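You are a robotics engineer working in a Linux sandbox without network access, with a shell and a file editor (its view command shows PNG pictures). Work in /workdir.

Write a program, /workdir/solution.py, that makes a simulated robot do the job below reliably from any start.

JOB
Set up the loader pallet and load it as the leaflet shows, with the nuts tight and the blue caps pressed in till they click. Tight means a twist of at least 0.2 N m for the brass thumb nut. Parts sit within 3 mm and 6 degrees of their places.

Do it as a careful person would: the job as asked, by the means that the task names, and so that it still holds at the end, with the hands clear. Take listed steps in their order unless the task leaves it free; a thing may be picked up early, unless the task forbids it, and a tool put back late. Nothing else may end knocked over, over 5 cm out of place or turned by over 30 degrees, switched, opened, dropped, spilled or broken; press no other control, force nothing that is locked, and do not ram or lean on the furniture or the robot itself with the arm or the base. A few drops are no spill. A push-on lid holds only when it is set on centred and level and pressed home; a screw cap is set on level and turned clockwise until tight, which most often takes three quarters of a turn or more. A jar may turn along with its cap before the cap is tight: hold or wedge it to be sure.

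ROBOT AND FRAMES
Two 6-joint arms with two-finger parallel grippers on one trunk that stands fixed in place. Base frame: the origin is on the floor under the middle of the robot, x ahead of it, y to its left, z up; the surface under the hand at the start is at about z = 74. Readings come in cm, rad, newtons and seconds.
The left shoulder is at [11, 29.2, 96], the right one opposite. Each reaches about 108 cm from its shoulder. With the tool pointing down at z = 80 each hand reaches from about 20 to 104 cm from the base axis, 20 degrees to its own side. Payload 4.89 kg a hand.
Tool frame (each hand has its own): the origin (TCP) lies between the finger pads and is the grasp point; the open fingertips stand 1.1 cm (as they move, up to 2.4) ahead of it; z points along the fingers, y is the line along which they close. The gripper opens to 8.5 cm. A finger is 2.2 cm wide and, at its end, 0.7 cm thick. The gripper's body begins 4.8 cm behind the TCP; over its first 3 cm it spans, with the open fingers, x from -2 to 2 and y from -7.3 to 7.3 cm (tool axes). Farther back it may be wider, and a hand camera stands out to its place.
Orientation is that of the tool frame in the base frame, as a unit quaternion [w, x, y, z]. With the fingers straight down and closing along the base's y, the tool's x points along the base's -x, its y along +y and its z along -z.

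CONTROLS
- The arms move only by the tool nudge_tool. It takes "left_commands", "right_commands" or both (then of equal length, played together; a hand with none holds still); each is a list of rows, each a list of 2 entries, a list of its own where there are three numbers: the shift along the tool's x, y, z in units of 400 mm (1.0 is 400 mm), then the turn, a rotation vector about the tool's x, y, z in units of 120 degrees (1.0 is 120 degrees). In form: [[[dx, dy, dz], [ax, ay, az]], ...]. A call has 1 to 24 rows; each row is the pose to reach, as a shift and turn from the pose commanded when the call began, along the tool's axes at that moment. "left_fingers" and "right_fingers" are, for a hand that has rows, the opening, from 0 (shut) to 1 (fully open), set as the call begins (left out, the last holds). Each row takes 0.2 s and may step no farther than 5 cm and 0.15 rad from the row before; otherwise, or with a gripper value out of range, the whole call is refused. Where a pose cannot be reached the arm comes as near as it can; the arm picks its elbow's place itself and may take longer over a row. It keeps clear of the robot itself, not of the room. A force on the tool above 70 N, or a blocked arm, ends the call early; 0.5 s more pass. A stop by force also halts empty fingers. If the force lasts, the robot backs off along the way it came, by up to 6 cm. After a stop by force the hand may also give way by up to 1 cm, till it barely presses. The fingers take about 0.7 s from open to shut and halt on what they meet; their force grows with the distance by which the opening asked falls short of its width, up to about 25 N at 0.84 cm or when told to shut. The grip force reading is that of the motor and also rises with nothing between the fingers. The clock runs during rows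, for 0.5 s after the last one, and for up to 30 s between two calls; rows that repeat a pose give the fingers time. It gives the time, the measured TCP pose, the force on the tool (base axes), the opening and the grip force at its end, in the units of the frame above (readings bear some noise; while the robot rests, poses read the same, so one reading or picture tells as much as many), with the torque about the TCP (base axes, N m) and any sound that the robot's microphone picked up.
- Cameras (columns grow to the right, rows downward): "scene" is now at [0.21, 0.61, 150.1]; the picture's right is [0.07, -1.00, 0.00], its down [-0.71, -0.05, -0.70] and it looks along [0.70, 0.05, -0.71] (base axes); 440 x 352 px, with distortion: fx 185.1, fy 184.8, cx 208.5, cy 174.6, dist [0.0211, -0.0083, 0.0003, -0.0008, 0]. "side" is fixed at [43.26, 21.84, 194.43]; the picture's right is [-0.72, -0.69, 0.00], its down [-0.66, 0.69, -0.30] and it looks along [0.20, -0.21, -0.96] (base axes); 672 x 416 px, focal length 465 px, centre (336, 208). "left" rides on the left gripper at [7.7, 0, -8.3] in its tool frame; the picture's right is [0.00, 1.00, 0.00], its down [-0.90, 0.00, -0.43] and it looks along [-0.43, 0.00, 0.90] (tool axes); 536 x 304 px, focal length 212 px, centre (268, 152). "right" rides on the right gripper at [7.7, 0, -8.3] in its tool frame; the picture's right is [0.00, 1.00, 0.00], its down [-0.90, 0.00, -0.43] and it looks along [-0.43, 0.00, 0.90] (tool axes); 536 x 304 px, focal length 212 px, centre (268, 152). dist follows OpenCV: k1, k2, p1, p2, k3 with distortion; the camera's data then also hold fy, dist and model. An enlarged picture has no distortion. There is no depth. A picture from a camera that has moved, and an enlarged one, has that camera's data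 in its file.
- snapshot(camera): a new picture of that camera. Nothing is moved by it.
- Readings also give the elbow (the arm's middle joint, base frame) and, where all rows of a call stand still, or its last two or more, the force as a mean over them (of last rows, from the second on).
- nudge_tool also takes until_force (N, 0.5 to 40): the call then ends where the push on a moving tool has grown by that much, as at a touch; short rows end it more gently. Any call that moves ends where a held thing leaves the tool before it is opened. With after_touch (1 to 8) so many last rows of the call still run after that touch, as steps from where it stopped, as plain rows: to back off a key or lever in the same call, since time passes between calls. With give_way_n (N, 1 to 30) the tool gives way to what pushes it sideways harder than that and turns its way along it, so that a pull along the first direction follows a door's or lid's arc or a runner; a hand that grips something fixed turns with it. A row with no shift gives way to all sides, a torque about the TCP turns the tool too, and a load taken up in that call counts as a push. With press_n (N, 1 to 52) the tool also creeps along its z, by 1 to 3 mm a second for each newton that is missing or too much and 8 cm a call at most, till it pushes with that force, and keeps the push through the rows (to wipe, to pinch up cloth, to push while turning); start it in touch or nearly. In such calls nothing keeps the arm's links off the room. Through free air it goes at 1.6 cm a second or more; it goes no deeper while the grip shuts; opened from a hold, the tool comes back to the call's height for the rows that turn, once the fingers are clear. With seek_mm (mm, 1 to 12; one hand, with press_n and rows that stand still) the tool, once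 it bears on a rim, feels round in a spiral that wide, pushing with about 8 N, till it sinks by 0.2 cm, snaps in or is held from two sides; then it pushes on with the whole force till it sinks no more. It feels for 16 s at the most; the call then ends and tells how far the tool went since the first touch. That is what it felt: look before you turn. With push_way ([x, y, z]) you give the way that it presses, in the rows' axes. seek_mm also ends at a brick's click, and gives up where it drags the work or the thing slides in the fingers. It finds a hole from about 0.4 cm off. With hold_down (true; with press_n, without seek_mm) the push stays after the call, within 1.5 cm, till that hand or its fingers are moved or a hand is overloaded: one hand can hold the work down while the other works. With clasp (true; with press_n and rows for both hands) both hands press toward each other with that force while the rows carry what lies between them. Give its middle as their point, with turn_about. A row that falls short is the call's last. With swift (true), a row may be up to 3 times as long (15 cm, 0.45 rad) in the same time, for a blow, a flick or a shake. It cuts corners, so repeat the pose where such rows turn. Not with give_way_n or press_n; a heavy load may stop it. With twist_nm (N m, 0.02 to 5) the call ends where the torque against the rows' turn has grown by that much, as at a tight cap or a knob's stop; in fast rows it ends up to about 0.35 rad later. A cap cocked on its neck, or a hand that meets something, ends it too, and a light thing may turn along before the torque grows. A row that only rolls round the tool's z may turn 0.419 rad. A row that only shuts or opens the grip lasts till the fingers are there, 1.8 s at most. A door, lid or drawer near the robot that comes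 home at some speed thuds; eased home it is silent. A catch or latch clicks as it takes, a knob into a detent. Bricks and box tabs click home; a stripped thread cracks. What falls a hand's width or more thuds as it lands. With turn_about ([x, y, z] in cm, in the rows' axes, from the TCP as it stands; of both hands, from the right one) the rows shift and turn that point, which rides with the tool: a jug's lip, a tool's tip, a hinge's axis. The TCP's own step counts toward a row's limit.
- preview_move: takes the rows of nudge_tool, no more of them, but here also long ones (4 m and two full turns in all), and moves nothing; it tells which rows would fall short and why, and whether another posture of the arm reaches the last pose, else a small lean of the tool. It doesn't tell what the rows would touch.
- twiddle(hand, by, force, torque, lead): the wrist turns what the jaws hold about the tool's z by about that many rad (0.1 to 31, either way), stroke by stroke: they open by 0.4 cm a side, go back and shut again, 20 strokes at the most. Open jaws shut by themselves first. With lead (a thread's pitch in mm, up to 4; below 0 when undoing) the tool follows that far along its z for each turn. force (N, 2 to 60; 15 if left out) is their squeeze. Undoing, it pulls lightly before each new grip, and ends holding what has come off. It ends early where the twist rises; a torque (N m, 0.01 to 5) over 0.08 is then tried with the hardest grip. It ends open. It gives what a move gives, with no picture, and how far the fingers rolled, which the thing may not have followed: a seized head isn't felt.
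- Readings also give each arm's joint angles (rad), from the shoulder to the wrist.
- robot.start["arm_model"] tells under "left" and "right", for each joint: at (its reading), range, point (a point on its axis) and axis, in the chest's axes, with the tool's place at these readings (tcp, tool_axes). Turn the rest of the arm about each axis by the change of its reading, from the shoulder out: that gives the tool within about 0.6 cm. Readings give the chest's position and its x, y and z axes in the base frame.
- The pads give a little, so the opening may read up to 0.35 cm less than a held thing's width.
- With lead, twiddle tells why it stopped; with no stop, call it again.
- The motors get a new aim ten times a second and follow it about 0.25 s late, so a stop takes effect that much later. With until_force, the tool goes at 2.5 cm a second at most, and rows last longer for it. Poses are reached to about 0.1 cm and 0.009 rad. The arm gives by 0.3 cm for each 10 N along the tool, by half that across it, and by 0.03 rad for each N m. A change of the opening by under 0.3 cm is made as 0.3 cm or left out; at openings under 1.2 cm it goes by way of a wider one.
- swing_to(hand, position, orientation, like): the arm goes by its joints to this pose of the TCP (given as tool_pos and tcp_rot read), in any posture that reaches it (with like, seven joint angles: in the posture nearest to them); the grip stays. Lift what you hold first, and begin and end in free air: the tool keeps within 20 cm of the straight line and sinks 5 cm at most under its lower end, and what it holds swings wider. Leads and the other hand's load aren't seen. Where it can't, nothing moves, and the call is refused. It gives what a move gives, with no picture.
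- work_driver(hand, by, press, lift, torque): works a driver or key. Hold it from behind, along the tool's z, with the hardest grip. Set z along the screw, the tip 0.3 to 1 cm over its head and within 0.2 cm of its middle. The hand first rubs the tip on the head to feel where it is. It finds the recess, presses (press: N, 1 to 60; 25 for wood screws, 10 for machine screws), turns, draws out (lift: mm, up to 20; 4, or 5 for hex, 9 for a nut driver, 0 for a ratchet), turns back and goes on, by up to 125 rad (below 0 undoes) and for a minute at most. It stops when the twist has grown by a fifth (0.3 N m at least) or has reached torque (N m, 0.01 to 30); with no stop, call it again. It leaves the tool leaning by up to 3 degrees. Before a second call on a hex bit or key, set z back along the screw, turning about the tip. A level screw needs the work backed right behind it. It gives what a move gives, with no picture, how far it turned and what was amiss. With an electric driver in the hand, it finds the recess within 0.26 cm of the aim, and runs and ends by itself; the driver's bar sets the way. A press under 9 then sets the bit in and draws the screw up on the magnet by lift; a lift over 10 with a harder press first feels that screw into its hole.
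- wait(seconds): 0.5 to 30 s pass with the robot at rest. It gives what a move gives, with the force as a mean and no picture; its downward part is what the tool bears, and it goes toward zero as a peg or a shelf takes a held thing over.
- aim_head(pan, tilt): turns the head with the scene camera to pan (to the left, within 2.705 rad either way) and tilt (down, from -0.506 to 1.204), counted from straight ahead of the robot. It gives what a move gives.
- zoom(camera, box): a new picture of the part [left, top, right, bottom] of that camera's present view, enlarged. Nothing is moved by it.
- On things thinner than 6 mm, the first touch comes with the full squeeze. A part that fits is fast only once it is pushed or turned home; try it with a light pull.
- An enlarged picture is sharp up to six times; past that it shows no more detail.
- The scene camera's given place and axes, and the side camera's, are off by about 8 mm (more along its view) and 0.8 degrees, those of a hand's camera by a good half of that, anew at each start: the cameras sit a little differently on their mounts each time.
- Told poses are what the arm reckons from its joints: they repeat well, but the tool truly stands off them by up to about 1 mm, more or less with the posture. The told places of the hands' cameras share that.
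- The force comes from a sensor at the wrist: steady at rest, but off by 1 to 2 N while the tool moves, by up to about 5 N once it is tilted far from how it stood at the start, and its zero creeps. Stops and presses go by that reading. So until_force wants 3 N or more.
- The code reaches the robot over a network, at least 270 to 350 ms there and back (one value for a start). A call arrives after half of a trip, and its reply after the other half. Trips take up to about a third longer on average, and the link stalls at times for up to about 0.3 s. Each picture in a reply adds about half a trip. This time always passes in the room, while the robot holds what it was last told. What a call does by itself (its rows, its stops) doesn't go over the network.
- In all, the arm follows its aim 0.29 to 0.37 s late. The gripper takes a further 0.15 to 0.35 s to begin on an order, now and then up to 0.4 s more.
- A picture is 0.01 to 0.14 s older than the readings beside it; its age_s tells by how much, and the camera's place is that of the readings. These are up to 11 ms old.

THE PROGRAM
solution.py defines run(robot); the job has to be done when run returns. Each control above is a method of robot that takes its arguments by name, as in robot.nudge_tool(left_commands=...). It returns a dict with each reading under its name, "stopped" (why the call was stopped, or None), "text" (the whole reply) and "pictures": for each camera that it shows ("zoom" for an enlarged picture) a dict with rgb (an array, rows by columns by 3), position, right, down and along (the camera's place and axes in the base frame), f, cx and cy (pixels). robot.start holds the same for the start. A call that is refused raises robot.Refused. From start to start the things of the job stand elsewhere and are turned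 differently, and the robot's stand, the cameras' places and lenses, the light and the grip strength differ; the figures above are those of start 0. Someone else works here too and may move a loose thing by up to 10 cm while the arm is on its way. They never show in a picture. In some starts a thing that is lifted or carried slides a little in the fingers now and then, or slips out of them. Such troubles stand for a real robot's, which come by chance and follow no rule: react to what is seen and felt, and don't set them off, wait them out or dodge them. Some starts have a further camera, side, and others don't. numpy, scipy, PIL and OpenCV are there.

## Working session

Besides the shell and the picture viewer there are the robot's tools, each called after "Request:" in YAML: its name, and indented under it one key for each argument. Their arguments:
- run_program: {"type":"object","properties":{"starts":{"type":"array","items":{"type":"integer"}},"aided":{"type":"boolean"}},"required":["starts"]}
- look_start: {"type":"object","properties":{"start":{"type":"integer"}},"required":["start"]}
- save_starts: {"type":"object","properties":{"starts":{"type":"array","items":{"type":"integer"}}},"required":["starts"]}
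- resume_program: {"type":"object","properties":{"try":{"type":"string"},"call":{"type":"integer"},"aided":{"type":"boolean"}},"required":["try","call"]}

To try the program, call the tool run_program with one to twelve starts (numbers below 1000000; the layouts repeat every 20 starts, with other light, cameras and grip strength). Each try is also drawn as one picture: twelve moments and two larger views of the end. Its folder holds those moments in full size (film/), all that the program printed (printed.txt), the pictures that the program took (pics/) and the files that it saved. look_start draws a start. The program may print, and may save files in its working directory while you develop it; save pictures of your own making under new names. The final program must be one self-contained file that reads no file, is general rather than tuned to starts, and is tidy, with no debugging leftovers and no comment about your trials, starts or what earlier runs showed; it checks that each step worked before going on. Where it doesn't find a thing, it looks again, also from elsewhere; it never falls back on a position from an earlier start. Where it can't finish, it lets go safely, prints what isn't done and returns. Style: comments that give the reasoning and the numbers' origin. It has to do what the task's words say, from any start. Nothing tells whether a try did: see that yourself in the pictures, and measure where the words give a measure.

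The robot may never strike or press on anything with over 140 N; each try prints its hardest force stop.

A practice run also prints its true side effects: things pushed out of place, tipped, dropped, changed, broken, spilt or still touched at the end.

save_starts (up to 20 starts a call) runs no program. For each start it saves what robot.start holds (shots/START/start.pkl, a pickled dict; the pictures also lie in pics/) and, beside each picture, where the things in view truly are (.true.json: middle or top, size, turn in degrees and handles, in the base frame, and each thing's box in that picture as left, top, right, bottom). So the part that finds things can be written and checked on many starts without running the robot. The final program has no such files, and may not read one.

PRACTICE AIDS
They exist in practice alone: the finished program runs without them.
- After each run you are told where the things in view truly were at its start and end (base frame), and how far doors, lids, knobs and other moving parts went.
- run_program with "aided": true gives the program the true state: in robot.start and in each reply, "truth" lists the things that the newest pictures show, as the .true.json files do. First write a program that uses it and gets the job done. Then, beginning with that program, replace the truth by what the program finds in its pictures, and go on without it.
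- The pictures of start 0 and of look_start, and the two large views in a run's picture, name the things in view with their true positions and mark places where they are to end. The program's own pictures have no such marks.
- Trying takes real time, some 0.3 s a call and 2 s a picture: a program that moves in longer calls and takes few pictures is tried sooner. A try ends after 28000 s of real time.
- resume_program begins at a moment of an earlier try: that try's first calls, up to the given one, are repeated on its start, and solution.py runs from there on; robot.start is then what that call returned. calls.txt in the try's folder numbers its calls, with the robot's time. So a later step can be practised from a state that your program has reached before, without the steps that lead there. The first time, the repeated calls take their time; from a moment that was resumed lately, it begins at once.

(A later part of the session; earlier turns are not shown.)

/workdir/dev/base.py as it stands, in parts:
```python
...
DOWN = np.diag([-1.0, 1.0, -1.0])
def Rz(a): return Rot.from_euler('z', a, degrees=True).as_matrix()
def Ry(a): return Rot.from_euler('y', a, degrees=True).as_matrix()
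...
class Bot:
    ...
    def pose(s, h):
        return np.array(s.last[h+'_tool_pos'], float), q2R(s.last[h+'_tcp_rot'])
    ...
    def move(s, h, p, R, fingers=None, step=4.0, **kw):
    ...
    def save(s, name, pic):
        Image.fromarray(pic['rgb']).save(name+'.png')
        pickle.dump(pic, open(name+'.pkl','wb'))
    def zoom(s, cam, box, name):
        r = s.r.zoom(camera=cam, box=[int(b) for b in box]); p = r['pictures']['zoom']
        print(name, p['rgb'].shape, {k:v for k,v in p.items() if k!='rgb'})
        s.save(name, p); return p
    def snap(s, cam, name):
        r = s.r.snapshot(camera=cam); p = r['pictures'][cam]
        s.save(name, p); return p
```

Request:
run_program:
  starts: [0]
  aided: true

```text
start 0: the program crashed; ended at 6 s after 8 calls; force stops 0; side effects: none; picture: runs/002_start0/film.png
truly, at the start (base frame, cm): plate spacer middle [62.2, 45.6, 74.8], turned 7.0 degrees; plate spacer middle [67.1, 23.7, 74.8], turned 174.0 degrees; plate spacer middle [96.5, 35.9, 74.8], turned 52.0 degrees; plate spacer middle [61.1, 35.8, 74.7], turned 92.0 degrees; pocket plate middle [63.8, 45.5, 76.0], turned -113.0 degrees; pocket plate middle [59.9, -21.7, 76.5], turned -80.0 degrees; cast blank middle [84.8, 24.3, 77.7], turned -99.0 degrees; finished hub middle [91.1, -24.2, 77.6], turned -26.0 degrees; cast blank middle [100.3, 27.2, 77.7], turned -14.0 degrees; finished hub middle [91.0, -34.0, 77.6], turned 81.0 degrees; cast blank middle [85.7, 42.0, 77.7], turned -91.0 degrees; finished hub middle [82.9, -44.1, 77.6], turned 92.0 degrees; yellow lot marker middle [63.0, -43.7, 76.9], turned 95.0 degrees; brass thumb nut middle [93.2, 40.3, 74.8], turned -87.0 degrees; brass thumb nut middle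 [63.9, 3.9, 74.8], turned 88.0 degrees; brass thumb nut middle [92.3, 52.8, 74.8], turned 81.0 degrees
truly, at the end (base frame, cm): plate spacer middle [62.2, 45.6, 74.8], turned 7.0 degrees; plate spacer middle [67.1, 23.7, 74.8], turned 174.0 degrees; plate spacer middle [96.5, 35.9, 74.8], turned 52.0 degrees; plate spacer middle [61.1, 35.8, 74.7], turned 92.0 degrees; pocket plate middle [63.8, 45.5, 76.0], turned -113.0 degrees; pocket plate middle [59.9, -21.7, 76.5], turned -80.0 degrees; cast blank middle [84.8, 24.3, 77.7], turned -99.0 degrees; finished hub middle [91.1, -24.2, 77.6], turned -26.0 degrees; cast blank middle [100.3, 27.2, 77.7], turned -14.0 degrees; finished hub middle [91.0, -34.0, 77.6], turned 81.0 degrees; cast blank middle [85.7, 42.0, 77.7], turned -91.0 degrees; finished hub middle [82.9, -44.1, 77.6], turned 92.0 degrees; yellow lot marker middle [63.0, -43.7, 76.9], turned 95.0 degrees; brass thumb nut middle [93.2, 40.3, 74.8], turned -87.0 degrees; brass thumb nut middle [63.9, 3.9, 74.8], turned 88.0 degrees; brass thumb nut middle [92.3, 52.8, 74.8], turned 81.0 degrees
move right [ 78  -3 108] -> [78.0, -2.99, 108.05] None [1.0, -1.8, 0.4] 8.53 []
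t: 2.0
left_tool_pos: [50.01, 44.87, 102.63]
left_tcp_rot: [0.0, 0.0, 1.0, 0.0]
left_force: [-0.3, 0.0, 0.2]
left_moment: [0.01, -0.02, -0.03]
left_width: 8.53
left_grasp_force: 0.1
left_joint angles: [-0.374, -0.131, 0.0, 1.993, 1.862, 1.571, -0.374]
left_elbow: [1.12, 39.31, 138.12]
right_tool_pos: [78.0, -2.99, 108.05]
right_tcp_rot: [0.297, 0.002, 0.955, 0.001]
right_force: [1.0, -1.8, 0.4]
right_moment: [0.27, 0.15, 0.19]
right_width: 8.53
right_grasp_force: 0.0
right_joint angles: [0.398, 0.553, 0.0, 1.264, 2.384, 1.792, 0.337]
right_elbow: [26.31, -32.7, 132.2]
right joints allow a turn about the tool's z of: [2.618, -3.316]
chest position: [-0.0, -0.0, 95.99]
chest axes: [[1.0, 0.0, 0.0], [0.0, 1.0, 0.0], [0.0, 0.0, 1.0]]
head pan, tilt: [0.068, 0.792]
dict_keys(['stopped', 'text', 't', 'left_tool_pos', 'left_tcp_rot', 'left_force', 'left_moment', 'left_width', 'left_grasp_force', 'left_joint angles', 'left_elbow', 'right_tool_pos', 'right_tcp_rot', 'right_force', 'right_moment', 'right_width', 'right_grasp_force', 'right_joint angles', 'right_elbow', "right joints allow a turn about the tool's z of", 'chest position', 'chest axes', 'head pan, tilt', 'truth', 'pictures'])
z1 (304, 536, 3) {'position': array([ 66.9 ,  -3.03, 110.4 ]), 'right': array([0.0029, 1.    , 0.003 ]), 'down': array([ 0.4949, -0.0039,  0.8689]), 'along': array([ 0.8689, -0.001 , -0.4949]), 'f': 423.9, 'cx': 268.0, 'cy': 304.0, 'age_s': 0.039}
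z2 (304, 536, 3) {'position': array([ 66.9 ,  -3.03, 110.4 ]), 'right': array([0.0029, 1.    , 0.003 ]), 'down': array([ 0.4951, -0.0039,  0.8689]), 'along': array([ 0.8689, -0.001 , -0.4951]), 'f': 423.9, 'cx': 268.0, 'cy': 152.0, 'age_s': 0.021}
3.38 times; it has an f, cx and cy of its own
dict_keys(['stopped', 'text', '3.38 times; it has an f, cx and cy of its own', 'truth', 'pictures'])
(304, 536, 3)
(304, 536, 3)
(304, 536, 3)
Traceback (most recent call last):
  File "solution.py", line 54, in run
    r = robot.zoom(camera='scene', box=[160, 100, 280, 200]); print(r['pictures']['zoom']['rgb'].shape, r['t'])
                                                                                                        ~^^^^^
KeyError: 't'
```

```bash
cd /workdir; ls -R runs | head -80; cat runs/002_start0/calls.txt
```

```text
runs:
002_start0

runs/002_start0:
calls.txt
film
film.png
leaf.pkl
leaf.png
pics
printed.txt
solution.py
z1.pkl
z1.png
z2.pkl
z2.png

runs/002_start0/film:
00_0s.png
01_0s.png
02_0s.png
03_5s.png
04_5s.png
05_5s.png
06_5s.png
07_5s.png
08_5s.png
09_6s.png
10_6s.png
11_6s.png

runs/002_start0/pics:
000_left.json
000_left.png
000_right.json
000_right.png
000_scene.json
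000_scene.png
000_side.json
000_side.png
002_right.json
002_right.png
003_zoom.json
003_zoom.png
004_zoom.json
004_zoom.png
005_zoom.json
005_zoom.png
006_zoom.json
006_zoom.png
007_zoom.json
007_zoom.png
008_zoom.json
008_zoom.png
1 2.0 s nudge_tool
2 2.3 s snapshot
3 2.9 s zoom
4 3.4 s zoom
5 4.0 s zoom
6 4.5 s zoom
7 4.9 s zoom
8 5.4 s zoom
```

View /workdir/runs/002_start0/leaf.png

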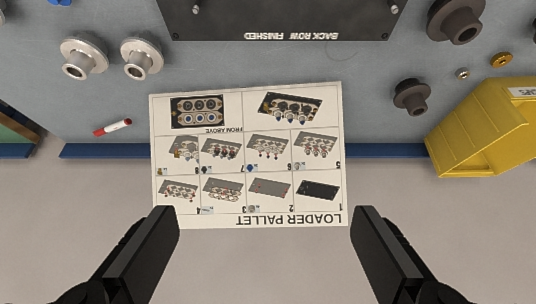

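View /workdir/runs/002_start0/z2.png

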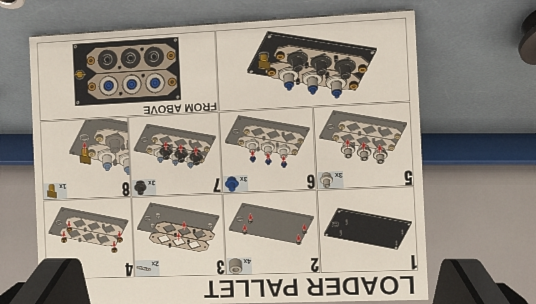

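```bash
cd /workdir; cat dev/base.py > solution.py; cat >> solution.py <<'EOF'

def run(robot):
    b = Bot(robot)
    r = b.move('right', [84, -3, 102], Ry(-35) @ DOWN)
    p = b.snap('right', 'leaf')
    tiles = np.zeros((304*5, 536*4, 3), np.uint8)
    # leaflet box
    x0, y0 = 60, 40
    w, h = 92, 52
    for i in range(5):
        for j in range(4):
            box = [x0+50+j*w*0.75, y0+i*h*0.85, x0+50+j*w*0.75+w, y0+i*h*0.85+h]
            z = b.zoom('right', box, f't{i}{j}')
EOF
```

```text
(no output)
```

Request:
run_program:
  starts: [0]

```text
start 0: the program ran to its end; ended at 15 s after 22 calls; force stops 0; side effects: none; picture: runs/003_start0/film.png
truly, at the start (base frame, cm): plate spacer middle [62.2, 45.6, 74.8], turned 7.0 degrees; plate spacer middle [67.1, 23.7, 74.8], turned 174.0 degrees; plate spacer middle [96.5, 35.9, 74.8], turned 52.0 degrees; plate spacer middle [61.1, 35.8, 74.7], turned 92.0 degrees; pocket plate middle [63.8, 45.5, 76.0], turned -113.0 degrees; pocket plate middle [59.9, -21.7, 76.5], turned -80.0 degrees; cast blank middle [84.8, 24.3, 77.7], turned -99.0 degrees; finished hub middle [91.1, -24.2, 77.6], turned -26.0 degrees; cast blank middle [100.3, 27.2, 77.7], turned -14.0 degrees; finished hub middle [91.0, -34.0, 77.6], turned 81.0 degrees; cast blank middle [85.7, 42.0, 77.7], turned -91.0 degrees; finished hub middle [82.9, -44.1, 77.6], turned 92.0 degrees; yellow lot marker middle [63.0, -43.7, 76.9], turned 95.0 degrees; brass thumb nut middle [93.2, 40.3, 74.8], turned -87.0 degrees; brass thumb nut middle [63.9, 3.9, 74.8], turned 88.0 degrees; brass thumb nut middle [92.3, 52.8, 74.8], turned 81.0 degrees
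truly, at the end (base frame, cm): plate spacer middle [62.2, 45.6, 74.8], turned 7.0 degrees; plate spacer middle [67.1, 23.7, 74.8], turned 174.0 degrees; plate spacer middle [96.5, 35.9, 74.8], turned 52.0 degrees; plate spacer middle [61.1, 35.8, 74.7], turned 92.0 degrees; pocket plate middle [63.8, 45.5, 76.0], turned -113.0 degrees; pocket plate middle [59.9, -21.7, 76.5], turned -80.0 degrees; cast blank middle [84.8, 24.3, 77.7], turned -99.0 degrees; finished hub middle [91.1, -24.2, 77.6], turned -26.0 degrees; cast blank middle [100.3, 27.2, 77.7], turned -14.0 degrees; finished hub middle [91.0, -34.0, 77.6], turned 81.0 degrees; cast blank middle [85.7, 42.0, 77.7], turned -91.0 degrees; finished hub middle [82.9, -44.1, 77.6], turned 92.0 degrees; yellow lot marker middle [63.0, -43.7, 76.9], turned 95.0 degrees; brass thumb nut middle [93.2, 40.3, 74.8], turned -87.0 degrees; brass thumb nut middle [63.9, 3.9, 74.8], turned 88.0 degrees; brass thumb nut middle [92.3, 52.8, 74.8], turned 81.0 degrees
536, 3) {'position': array([ 72.87,  -3.01, 104.36]), 'right': array([0.0046, 1.    , 0.003 ]), 'down': array([ 0.4919, -0.0048,  0.8707]), 'along': array([ 0.8707, -0.0025, -0.4919]), 'f': 1234.9, 'cx': 116.5, 'cy': 140.3, 'age_s': 0.022}
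t23 (304, 536, 3) {'position': array([ 72.87,  -3.01, 104.36]), 'right': array([0.0046, 1.    , 0.003 ]), 'down': array([ 0.4919, -0.0048,  0.8707]), 'along': array([ 0.8707, -0.0025, -0.4919]), 'f': 1234.9, 'cx': -285.5, 'cy': 140.3, 'age_s': 0.014}
t30 (304, 536, 3) {'position': array([ 72.87,  -3.01, 104.36]), 'right': array([0.0045, 1.    , 0.003 ]), 'down': array([ 0.4919, -0.0048,  0.8707]), 'along': array([ 0.8707, -0.0025, -0.4919]), 'f': 1234.9, 'cx': 920.5, 'cy': -116.0, 'age_s': 0.038}
t31 (304, 536, 3) {'position': array([ 72.87,  -3.01, 104.36]), 'right': array([0.0045, 1.    , 0.003 ]), 'down': array([ 0.4919, -0.0048,  0.8707]), 'along': array([ 0.8707, -0.0025, -0.4919]), 'f': 1234.9, 'cx': 518.5, 'cy': -116.0, 'age_s': 0.03}
t32 (304, 536, 3) {'position': array([ 72.87,  -3.01, 104.36]), 'right': array([0.0046, 1.    , 0.003 ]), 'down': array([ 0.4919, -0.0048,  0.8707]), 'along': array([ 0.8707, -0.0025, -0.4919]), 'f': 1234.9, 'cx': 116.5, 'cy': -116.0, 'age_s': 0.021}
t33 (304, 536, 3) {'position': array([ 72.87,  -3.01, 104.36]), 'right': array([0.0046, 1.    , 0.003 ]), 'down': array([ 0.4919, -0.0048,  0.8707]), 'along': array([ 0.8707, -0.0025, -0.4919]), 'f': 1234.9, 'cx': -285.5, 'cy': -116.0, 'age_s': 0.026}
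t40 (304, 536, 3) {'position': array([ 72.87,  -3.01, 104.36]), 'right': array([0.0046, 1.    , 0.003 ]), 'down': array([ 0.4919, -0.0048,  0.8707]), 'along': array([ 0.8707, -0.0025, -0.4919]), 'f': 1234.9, 'cx': 920.5, 'cy': -372.3, 'age_s': 0.028}
t41 (304, 536, 3) {'position': array([ 72.87,  -3.01, 104.36]), 'right': array([0.0045, 1.    , 0.003 ]), 'down': array([ 0.4919, -0.0048,  0.8707]), 'along': array([ 0.8707, -0.0025, -0.4919]), 'f': 1234.9, 'cx': 518.5, 'cy': -372.3, 'age_s': 0.019}
t42 (304, 536, 3) {'position': array([ 72.87,  -3.01, 104.36]), 'right': array([0.0046, 1.    , 0.003 ]), 'down': array([ 0.4919, -0.0048,  0.8707]), 'along': array([ 0.8707, -0.0025, -0.4919]), 'f': 1234.9, 'cx': 116.5, 'cy': -372.3, 'age_s': 0.041}
t43 (304, 536, 3) {'position': array([ 72.87,  -3.01, 104.36]), 'right': array([0.0045, 1.    , 0.003 ]), 'down': array([ 0.4919, -0.0048,  0.8707]), 'along': array([ 0.8707, -0.0025, -0.4919]), 'f': 1234.9, 'cx': -285.5, 'cy': -372.3, 'age_s': 0.032}
```

```bash
cd /workdir; python3 -c "
import pickle, numpy as np
from PIL import Image
T=[pickle.load(open(f'runs/003_start0/t{i}{j}.pkl','rb')) for i in range(5) for j in range(4)]
mx=max(t['cx'] for t in T); my=max(t['cy'] for t in T)
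m=Image.new('RGB',(1750,1340))
for t in T: m.paste(Image.fromarray(t['rgb']),(int(round(mx-t['cx'])),int(round(my-t['cy']))))
m.rotate(180).save('/tmp/leaf.png')
"
```

```text
(no output)
```

View /tmp/leaf.png

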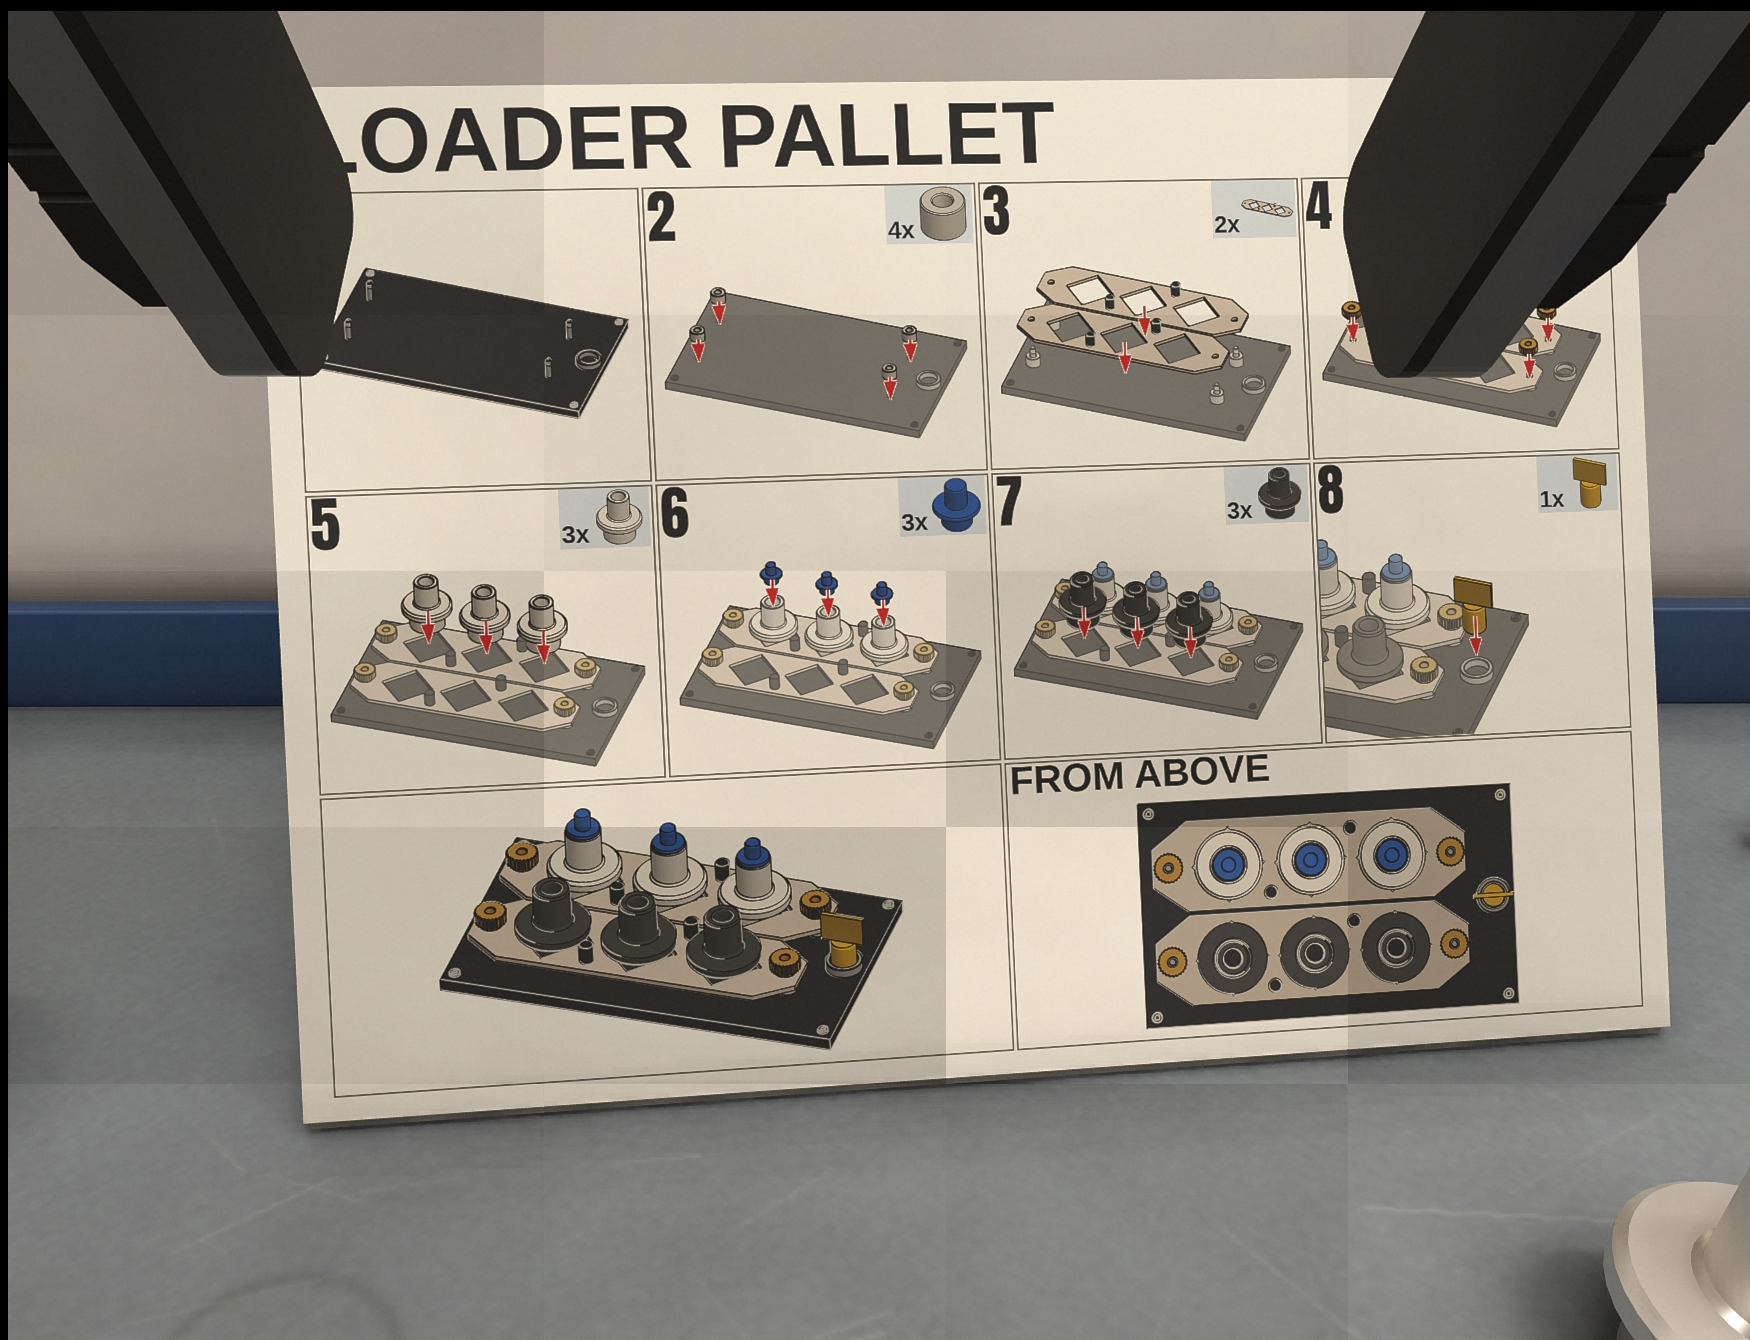

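```bash
cd /workdir; python3 -c "
import json,glob
for s in range(20):
    T={}
    for f in glob.glob(f'shots/{s}/pics/*.true.json'):
        for t in json.load(open(f))['things']:
            T[(t['name'],tuple(t['centre']))]=t
    print('==',s)
    by={}
    for (n,c),t in sorted(T.items()):
        by.setdefault(n,[]).append(t)
    for n,l in by.items():
        if n=='pocket plate':
            print('  ',n,[(t['centre'],t['yaw'],t['tilt'],t['foot_top_z']) for t in l])
        else:
            print('  ',n[-6:],' '.join('(%.0f,%.0f%s)'%(t['centre'][0],t['centre'][1],'' if t['tilt']==0 and abs(t['foot_top_z'][0]-74)<0.15 else ' T%d z%.1f'%(t['tilt'],t['foot_top_z'][0])) for t in l), l[0]['size'])
"
```

```text
== 0
   mb nut (64,4) (92,53) (93,40) [2.7, 2.7, 1.6]
    blank (85,24) (86,42) (100,27) [6.7, 6.7, 7.3]
   ed hub (83,-44) (91,-34) (91,-24) [6.6, 6.6, 7.2]
   spacer (61,36) (62,46) (67,24) (96,36) [2.0, 2.0, 1.5]
   pocket plate [([59.9, -21.7, 76.5], -80.0, 0, [75.4, 77.7]), ([63.8, 45.5, 76.0], -113.0, 4, [73.9, 78.2])]
   marker (63,-44) [4.0, 2.4, 5.8]
== 1
   mb nut (64,42) (67,22) (81,11) [2.7, 2.7, 1.6]
    blank (74,46) (74,31) (76,19) [6.7, 6.7, 7.3]
   ed hub (55,-47) (58,-34) (85,-56) [6.6, 6.6, 7.2]
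   spacer (52,42) (62,34) (90,28) (94,24) [2.0, 2.0, 1.5]
   pocket plate [([48.6, 28.1, 75.9], 115.0, 3, [74.0, 77.8]), ([59.9, -9.1, 76.3], -156.0, 0, [75.2, 77.5])]
   marker (72,-30) [4.0, 2.4, 5.8]
== 2
   mb nut (51,-7) (64,39) (66,34) [2.7, 2.7, 1.6]
    blank (71,22) (80,21) (84,48) [6.7, 6.7, 7.3]
   ed hub (78,-30) (80,-43) (97,-41) [6.6, 6.6, 7.2]
   spacer (71,47) (82,14) (87,14) (91,24) [2.0, 2.0, 1.5]
   pocket plate [([52.8, 14.6, 76.1], -94.0, 4, [74.0, 78.3]), ([56.4, -27.0, 76.5], -85.0, 0, [75.4, 77.7])]
   marker (60,-49) [4.0, 2.4, 5.8]
== 3
   mb nut (59,29) (60,19) (74,17) [2.7, 2.7, 1.6]
    blank (48,41) (59,49) (70,27) [6.7, 6.7, 7.3]
   ed hub (52,-48) (76,-30) (78,-51) [6.6, 6.6, 7.2]
   spacer (55,36) (68,18) (76,36) (79,42) [2.0, 2.0, 1.5]
   pocket plate [([45.6, 11.6, 76.5], 80.0, 0, [75.4, 77.7]), ([47.7, -22.0, 76.5], -95.0, 0, [75.4, 77.7])]
   marker (63,-47) [4.0, 2.4, 5.8]
== 4
   mb nut (43,32) (63,21) (89,24) [2.7, 2.7, 1.6]
    blank (48,42) (62,49) (70,33) [6.7, 6.7, 7.3]
   ed hub (45,-45) (54,-60) (79,-37) [6.6, 6.6, 7.2]
   spacer (56,23) (70,22) (76,19) (79,23) [2.0, 2.0, 1.5]
   pocket plate [([43.8, 9.7, 76.5], -101.0, 0, [75.4, 77.7]), ([45.8, -23.0, 76.5], -90.0, 0, [75.4, 77.7])]
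   marker (58,-33) [4.0, 2.4, 5.8]
== 5
   mb nut (84,48) (98,37) (102,24) [2.7, 2.7, 1.6]
    blank (78,24) (85,36) (92,17) [6.7, 6.7, 7.3]
   ed hub (82,-48) (88,-32) (104,-38) [6.6, 6.6, 7.2]
   spacer (69,25) (70,35) (78,40) (91,25) [2.0, 2.0, 1.5]
   pocket plate [([60.5, 23.7, 76.5], -87.0, 0, [75.4, 77.7]), ([63.3, -12.8, 76.5], 99.0, 0, [75.4, 77.7])]
   marker (83,-24) [4.0, 2.4, 5.8]
== 6
   mb nut (74,27) (81,20) (83,27) [2.7, 2.7, 1.6]
    blank (61,36) (80,37) (91,36) [6.7, 6.7, 7.3]
   ed hub (74,-31) (76,-57) (87,-31) [6.6, 6.6, 7.2]
   spacer (68,34) (73,51) (86,19) (93,24) [2.0, 2.0, 1.5]
   pocket plate [([58.6, 12.2, 76.5], -86.0, 0, [75.4, 77.7]), ([60.6, -20.9, 76.5], -94.0, 0, [75.4, 77.7])]
   marker (67,-44) [4.0, 2.4, 5.8]
== 7
   mb nut (60,29) (77,12) (86,3) [2.7, 2.7, 1.6]
    blank (65,36) (69,18) (79,34) [6.7, 6.7, 7.3]
   ed hub (66,-56) (80,-60) (85,-45) [6.6, 6.6, 7.2]
   spacer (48,26) (52,-13) (90,13) (90,21) [2.0, 2.0, 1.5]
   pocket plate [([49.0, 17.6, 76.6], 118.0, 0, [75.4, 77.8]), ([50.5, -32.3, 76.5], 102.0, 0, [75.4, 77.7])]
   marker (71,-45) [4.0, 2.4, 5.8]
== 8
   mb nut (54,-7) (81,36) (82,23) [2.7, 2.7, 1.6]
    blank (79,13) (90,10) (93,24) [6.7, 6.7, 7.3]
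   ed hub (81,-61) (86,-32) (90,-44) [6.6, 6.6, 7.2]
   spacer (82,41) (87,42) (91,38) (94,-4) [2.0, 2.0, 1.5]
   pocket plate [([63.4, 22.0, 76.0], -82.0, 4, [73.9, 78.1]), ([64.7, -19.3, 76.5], 46.0, 1, [75.2, 77.8])]
   marker (94,-54) [4.0, 2.4, 5.8]
== 9
   mb nut (54,14) (74,4) (78,21) [2.7, 2.7, 1.6]
    blank (56,23) (66,41) (69,13) [6.7, 6.7, 7.3]
   ed hub (54,-65) (60,-47) (71,-32) [6.6, 6.6, 7.2]
   spacer (39,-7) (42,39) (52,31) (60,12) [2.0, 2.0, 1.5]
   pocket plate [([44.1, 12.1, 76.4], -83.0, 6, [73.8, 78.9]), ([46.5, -21.0, 76.5], 89.0, 2, [75.2, 77.8])]
   marker (38,-40) [4.0, 2.4, 5.8]
== 10
   mb nut (48,34) (62,33) (66,18) [2.7, 2.7, 1.6]
    blank (75,40) (81,16) (92,26) [6.7, 6.7, 7.3]
   ed hub (75,-33) (81,-44) (91,-36) [6.6, 6.6, 7.2]
   spacer (64,26) (69,32) (75,33) (81,45) [2.0, 2.0, 1.5]
   pocket plate [([50.7, -19.6, 76.5], 103.0, 0, [75.4, 77.7]), ([52.1, 14.2, 76.5], -73.0, 0, [75.4, 77.7])]
   marker (70,-42) [4.0, 2.4, 5.8]
== 11
   mb nut (50,5) (58,46) (76,8) [2.7, 2.7, 1.6]
    blank (70,27) (73,45) (79,31) [6.7, 6.7, 7.3]
   ed hub (46,-40) (63,-39) (68,-27) [6.6, 6.6, 7.2]
   spacer (44,-1) (64,40) (71,20) (75,18) [2.0, 2.0, 1.5]
   pocket plate [([45.5, 24.9, 76.0], 108.0, 12, [74.0, 78.0]), ([52.8, -9.5, 76.3], -177.0, 4, [74.0, 78.6])]
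   marker (79,-43) [4.0, 2.4, 5.8]
== 12
   mb nut (51,-7) (74,25) (84,25) [2.7, 2.7, 1.6]
    blank (69,10) (78,46) (80,13) [6.7, 6.7, 7.3]
   ed hub (68,-39) (78,-52) (83,-63) [6.6, 6.6, 7.2]
   spacer (56,-6) (65,18) (65,35) (85,0) [2.0, 2.0, 1.5]
   pocket plate [([49.0, -29.4, 76.5], -74.0, 0, [75.4, 77.7]), ([56.0, 26.9, 76.0], -91.0, 3, [73.9, 78.0])]
   marker (86,-32) [4.0, 2.4, 5.8]
== 13
   mb nut (48,40) (62,22) (70,35) [2.7, 2.7, 1.6]
    blank (64,50) (76,20) (78,32) [6.7, 6.7, 7.3]
   ed hub (68,-29) (71,-57) (82,-24) [6.6, 6.6, 7.2]
   spacer (53,41) (80,51) (90,23) (93,35) [2.0, 2.0, 1.5]
   pocket plate [([50.9, 19.5, 76.5], -93.0, 0, [75.4, 77.7]), ([51.3, -14.5, 76.5], 74.0, 0, [75.4, 77.7])]
   marker (78,-35) [4.0, 2.4, 5.8]
== 14
   mb nut (42,0) (69,26) (72,32) [2.7, 2.7, 1.6]
    blank (61,34) (61,23) (62,51) [6.7, 6.7, 7.3]
   ed hub (63,-43) (66,-26) (85,-30) [6.6, 6.6, 7.2]
   spacer (50,32) (54,45) (60,42) (74,39) [2.0, 2.0, 1.5]
   pocket plate [([38.7, -20.4, 76.5], -79.0, 0, [75.4, 77.7]), ([38.8, 19.9, 76.0], -93.0, 12, [74.0, 78.0])]
   marker (49,-36) [4.0, 2.4, 5.8]
== 15
   mb nut (56,31) (72,22) (86,23) [2.7, 2.7, 1.6]
    blank (79,19) (86,33) (95,26) [6.7, 6.7, 7.3]
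   ed hub (81,-39) (90,-35) (96,-55) [6.6, 6.6, 7.2]
   spacer (61,26) (77,31) (90,17) (91,41) [2.0, 2.0, 1.5]
   pocket plate [([57.9, -30.9, 76.5], -95.0, 0, [75.4, 77.7]), ([59.4, 7.0, 76.5], -100.0, 0, [75.4, 77.7])]
   marker (72,-35) [4.0, 2.4, 5.8]
== 16
   mb nut (49,20) (53,30) (78,12) [2.7, 2.7, 1.6]
    blank (52,9) (61,41) (72,-3) [6.7, 6.7, 7.3]
   ed hub (53,-72) (64,-51) (71,-40) [6.6, 6.6, 7.2]
   spacer (46,-10) (59,10) (62,4) (70,31) [2.0, 2.0, 1.5]
   pocket plate [([37.8, 9.7, 76.3], -86.0, 4, [74.0, 78.5]), ([56.6, -19.4, 76.3], 174.0, 0, [75.2, 77.5])]
   marker (55,-40) [4.0, 2.4, 5.8]
== 17
   mb nut (60,45) (63,39) (72,32) [2.7, 2.7, 1.6]
    blank (75,17) (80,27) (84,41) [6.7, 6.7, 7.3]
   ed hub (79,-30) (81,-54) (84,-43) [6.6, 6.6, 7.2]
   spacer (56,35) (72,24) (88,19) (91,10) [2.0, 2.0, 1.5]
   pocket plate [([53.0, -23.3, 76.0], -102.0, 11, [74.0, 77.9]), ([58.6, 14.7, 76.5], 86.0, 0, [75.4, 77.7])]
   marker (64,-40) [4.0, 2.4, 5.8]
== 18
   mb nut (58,39) (60,34) (76,47) [2.7, 2.7, 1.6]
    blank (45,50) (64,25) (86,34) [6.7, 6.7, 7.3]
   ed hub (61,-45) (76,-30) (88,-37) [6.6, 6.6, 7.2]
   spacer (48,41) (53,49) (56,24) (73,33) [2.0, 2.0, 1.5]
   pocket plate [([45.1, -18.4, 76.5], -91.0, 0, [75.4, 77.7]), ([45.5, 18.8, 76.5], -103.0, 0, [75.4, 77.7])]
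   marker (58,-33) [4.0, 2.4, 5.8]
== 19
   mb nut (64,26) (65,16) (80,3) [2.7, 2.7, 1.6]
    blank (69,44) (72,19) (84,30) [6.7, 6.7, 7.3]
   ed hub (56,-28) (62,-44) (65,-30) [6.6, 6.6, 7.2]
   spacer (49,38) (62,50) (64,35) (77,-11) [2.0, 2.0, 1.5]
   pocket plate [([45.7, 14.5, 76.5], -106.0, 0, [75.4, 77.7]), ([45.9, -19.3, 76.5], -90.0, 0, [75.4, 77.7])]
   marker (87,-38) [4.0, 2.4, 5.8]
```

View /tmp/s1.png

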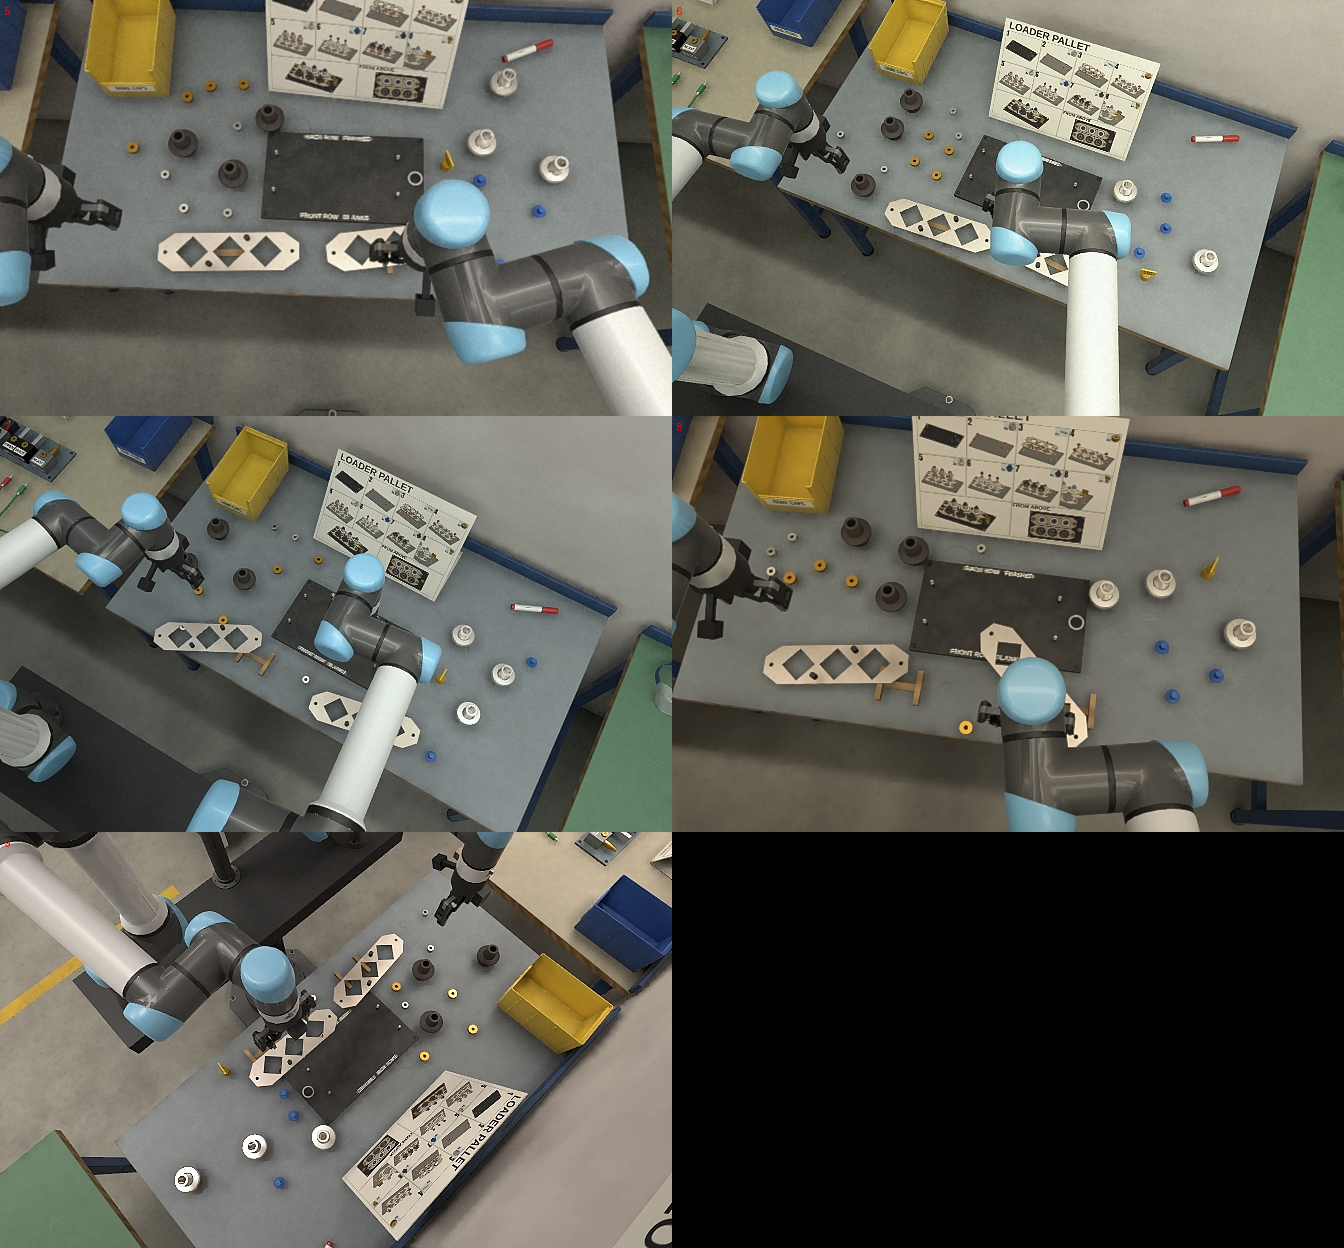

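View /tmp/s2.png

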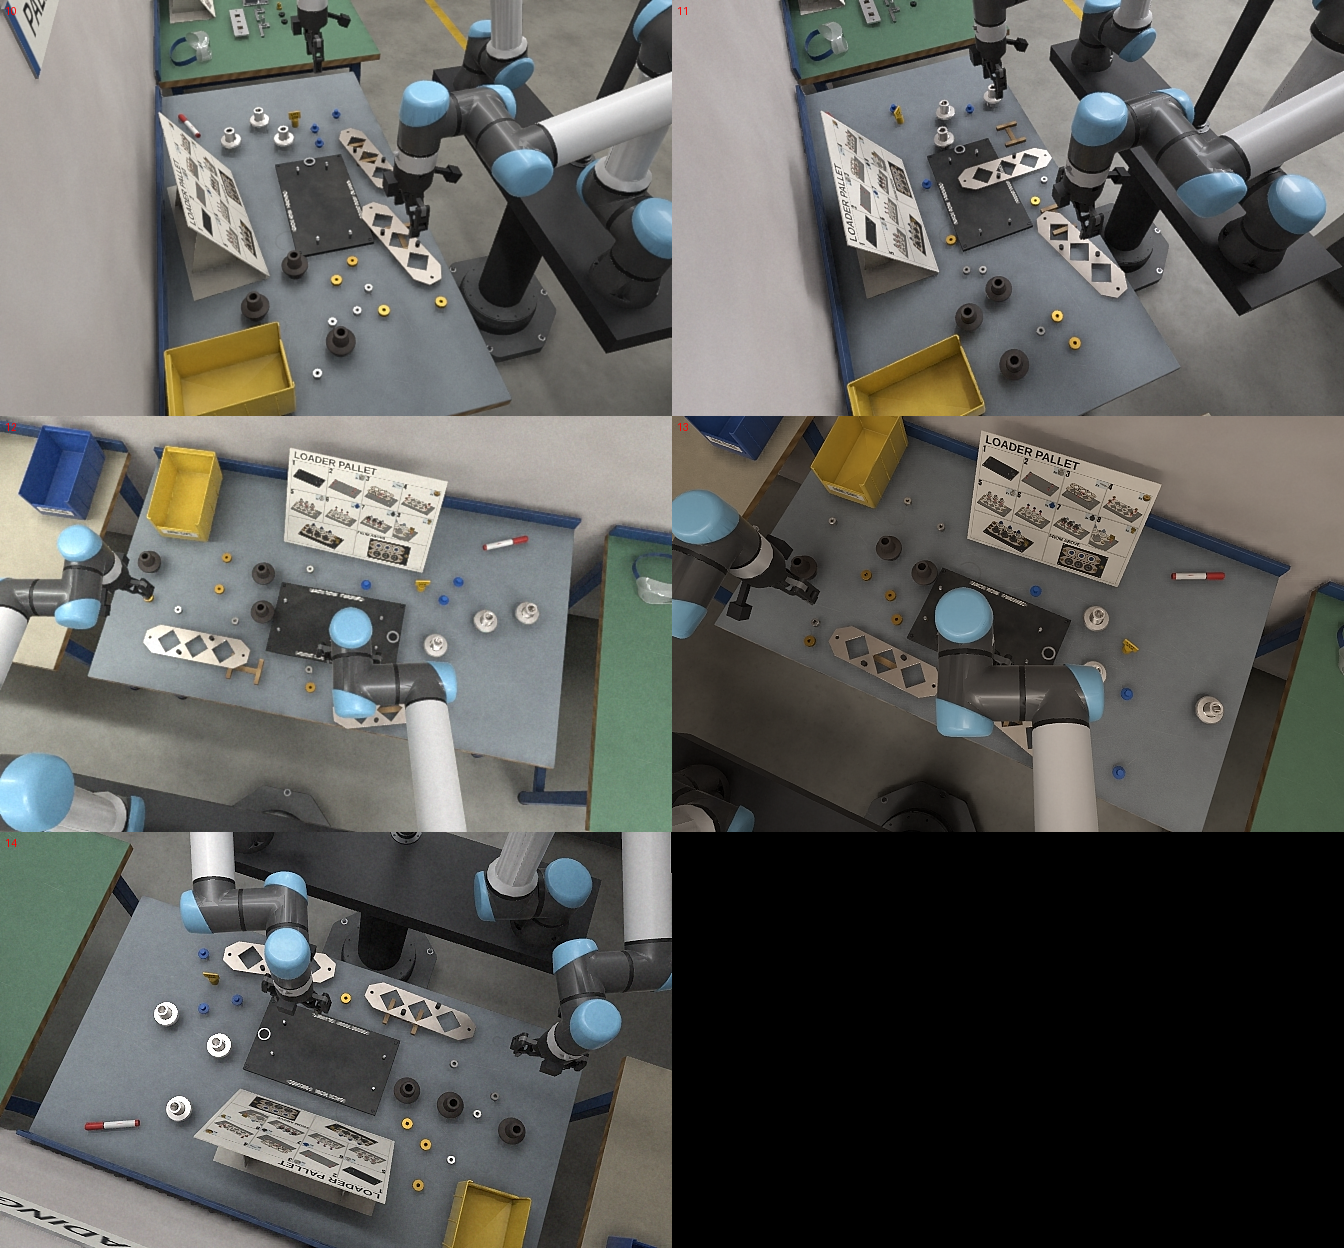

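View /tmp/s3.png

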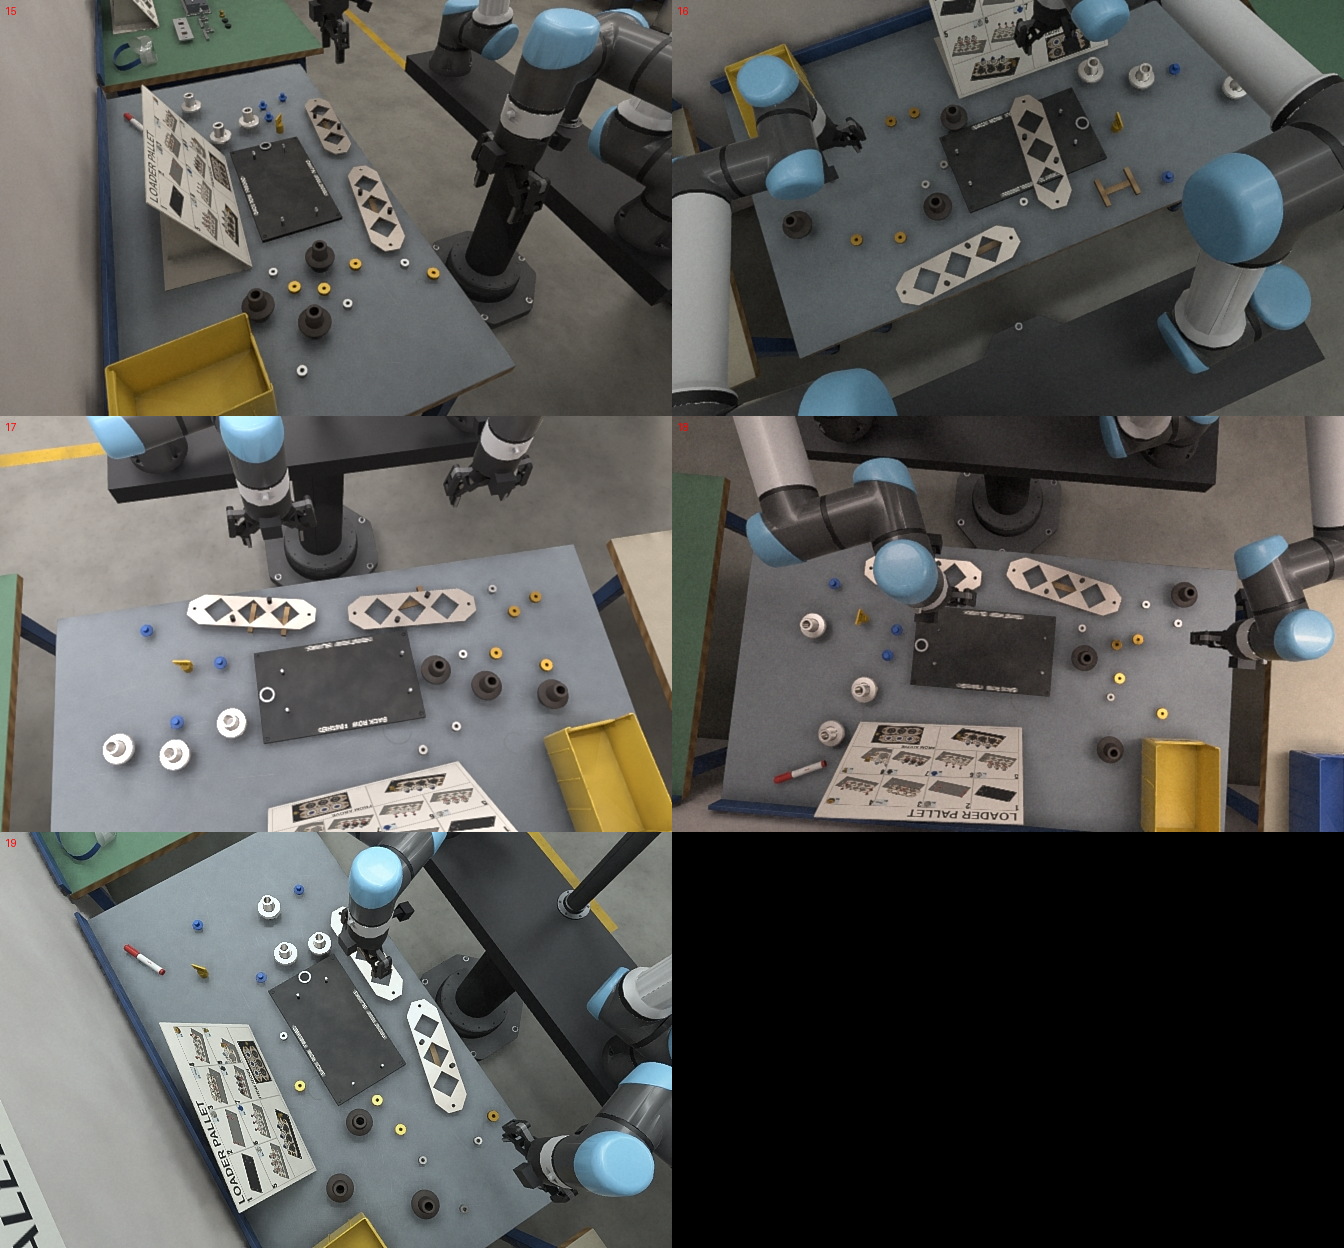

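```bash
cd /workdir; cat >> dev/base.py <<'EOF'

def project(pic, P):
    d = np.asarray(P, float) - pic['position']
    z = d @ pic['along']
    return np.stack([pic['cx'] + pic['f']*(d @ pic['right'])/z, pic['cy'] + pic['f']*(d @ pic['down'])/z], -1)
CAMP = np.array([7.7, 0, -8.3]); CAMA = np.array([-0.4298, 0, 0.9029]); CAMD = np.array([-0.9029, 0, -0.4298])
def handpic(b, h):
    p, R = b.pose(h)
    return dict(position=p + R @ CAMP, right=R[:,1], down=R @ CAMD, along=R @ CAMA, f=211.96, cx=268., cy=152.)
def zoom_at(b, h, P, k, name):
    u, v = project(handpic(b, h), P)
    w, hh = 536/k, 304/k
    u = min(max(u, w/2), 536-w/2); v = min(max(v, hh/2), 304-hh/2)
    r = b.r.zoom(camera=h, box=[int(round(x)) for x in (u-w/2, v-hh/2, u+w/2, v+hh/2)]); p = r['pictures']['zoom']
    p = dict(p); p['tool'] = b.pose(h); p['hand']=h; p['width']=b.last[h+'_width']; p['q']=b.last[h+'_joint angles']
    b.save(name, p); return p
def look(b, h, P, dist, yaw, tilt, fingers=None, off=0):
    # camera axis through P; tilt: tool's fingers lean outward
    R = Rz(yaw) @ Ry(-tilt) @ DOWN
    a = R @ Rot.from_euler('y', off, degrees=True).apply(CAMA)
    p = np.array(P, float) - a*dist - R @ CAMP
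    b.move(h, p, R, fingers); b.last = b.r.wait(seconds=0.5)
EOF
cat dev/base.py > solution.py; cat >> solution.py <<'EOF'

def run(robot):
    b = Bot(robot)
    b.move('right', [45, -45, 108], DOWN)
    look(b, 'left', [63, -5, 75], 32, 0, -25)
    zoom_at(b, 'left', [63,-5,75], 1, 'pal1')
    zoom_at(b, 'left', [63,-5,75], 1.8, 'pal2')
    for name, P, k in [('blank', [70,27,77.5], 3), ('spacer', [68,18,74.7], 6), ('nut', [60,19,74.7], 6), ('plate',[45.6,11.6,76], 1.5)]:
        look(b, 'left', P, 22, 0, -25)
        zoom_at(b, 'left', P, k, name+'_top')
        look(b, 'left', P, 24, -60, 40)
        zoom_at(b, 'left', P, k, name+'_side')
        b.move('left', b.pose('left')[0]+[0,0,8], b.pose('left')[1])
    b.move('left', [50, 40, 108], DOWN)
    for name, P, k in [('hub', [52,-48,77.5], 3), ('marker', [63,-47,77], 3), ('cap', [68,-31,75], 3), ('ring',[62,-22,76], 2)]:
        look(b, 'right', P, 22, 0, -25)
        zoom_at(b, 'right', P, k, name+'_top')
        look(b, 'right', P, 26, 20, 40)
        zoom_at(b, 'right', P, k, name+'_side')
        b.move('right', b.pose('right')[0]+[0,0,8], b.pose('right')[1])
EOF
```

```text
(no output)
```

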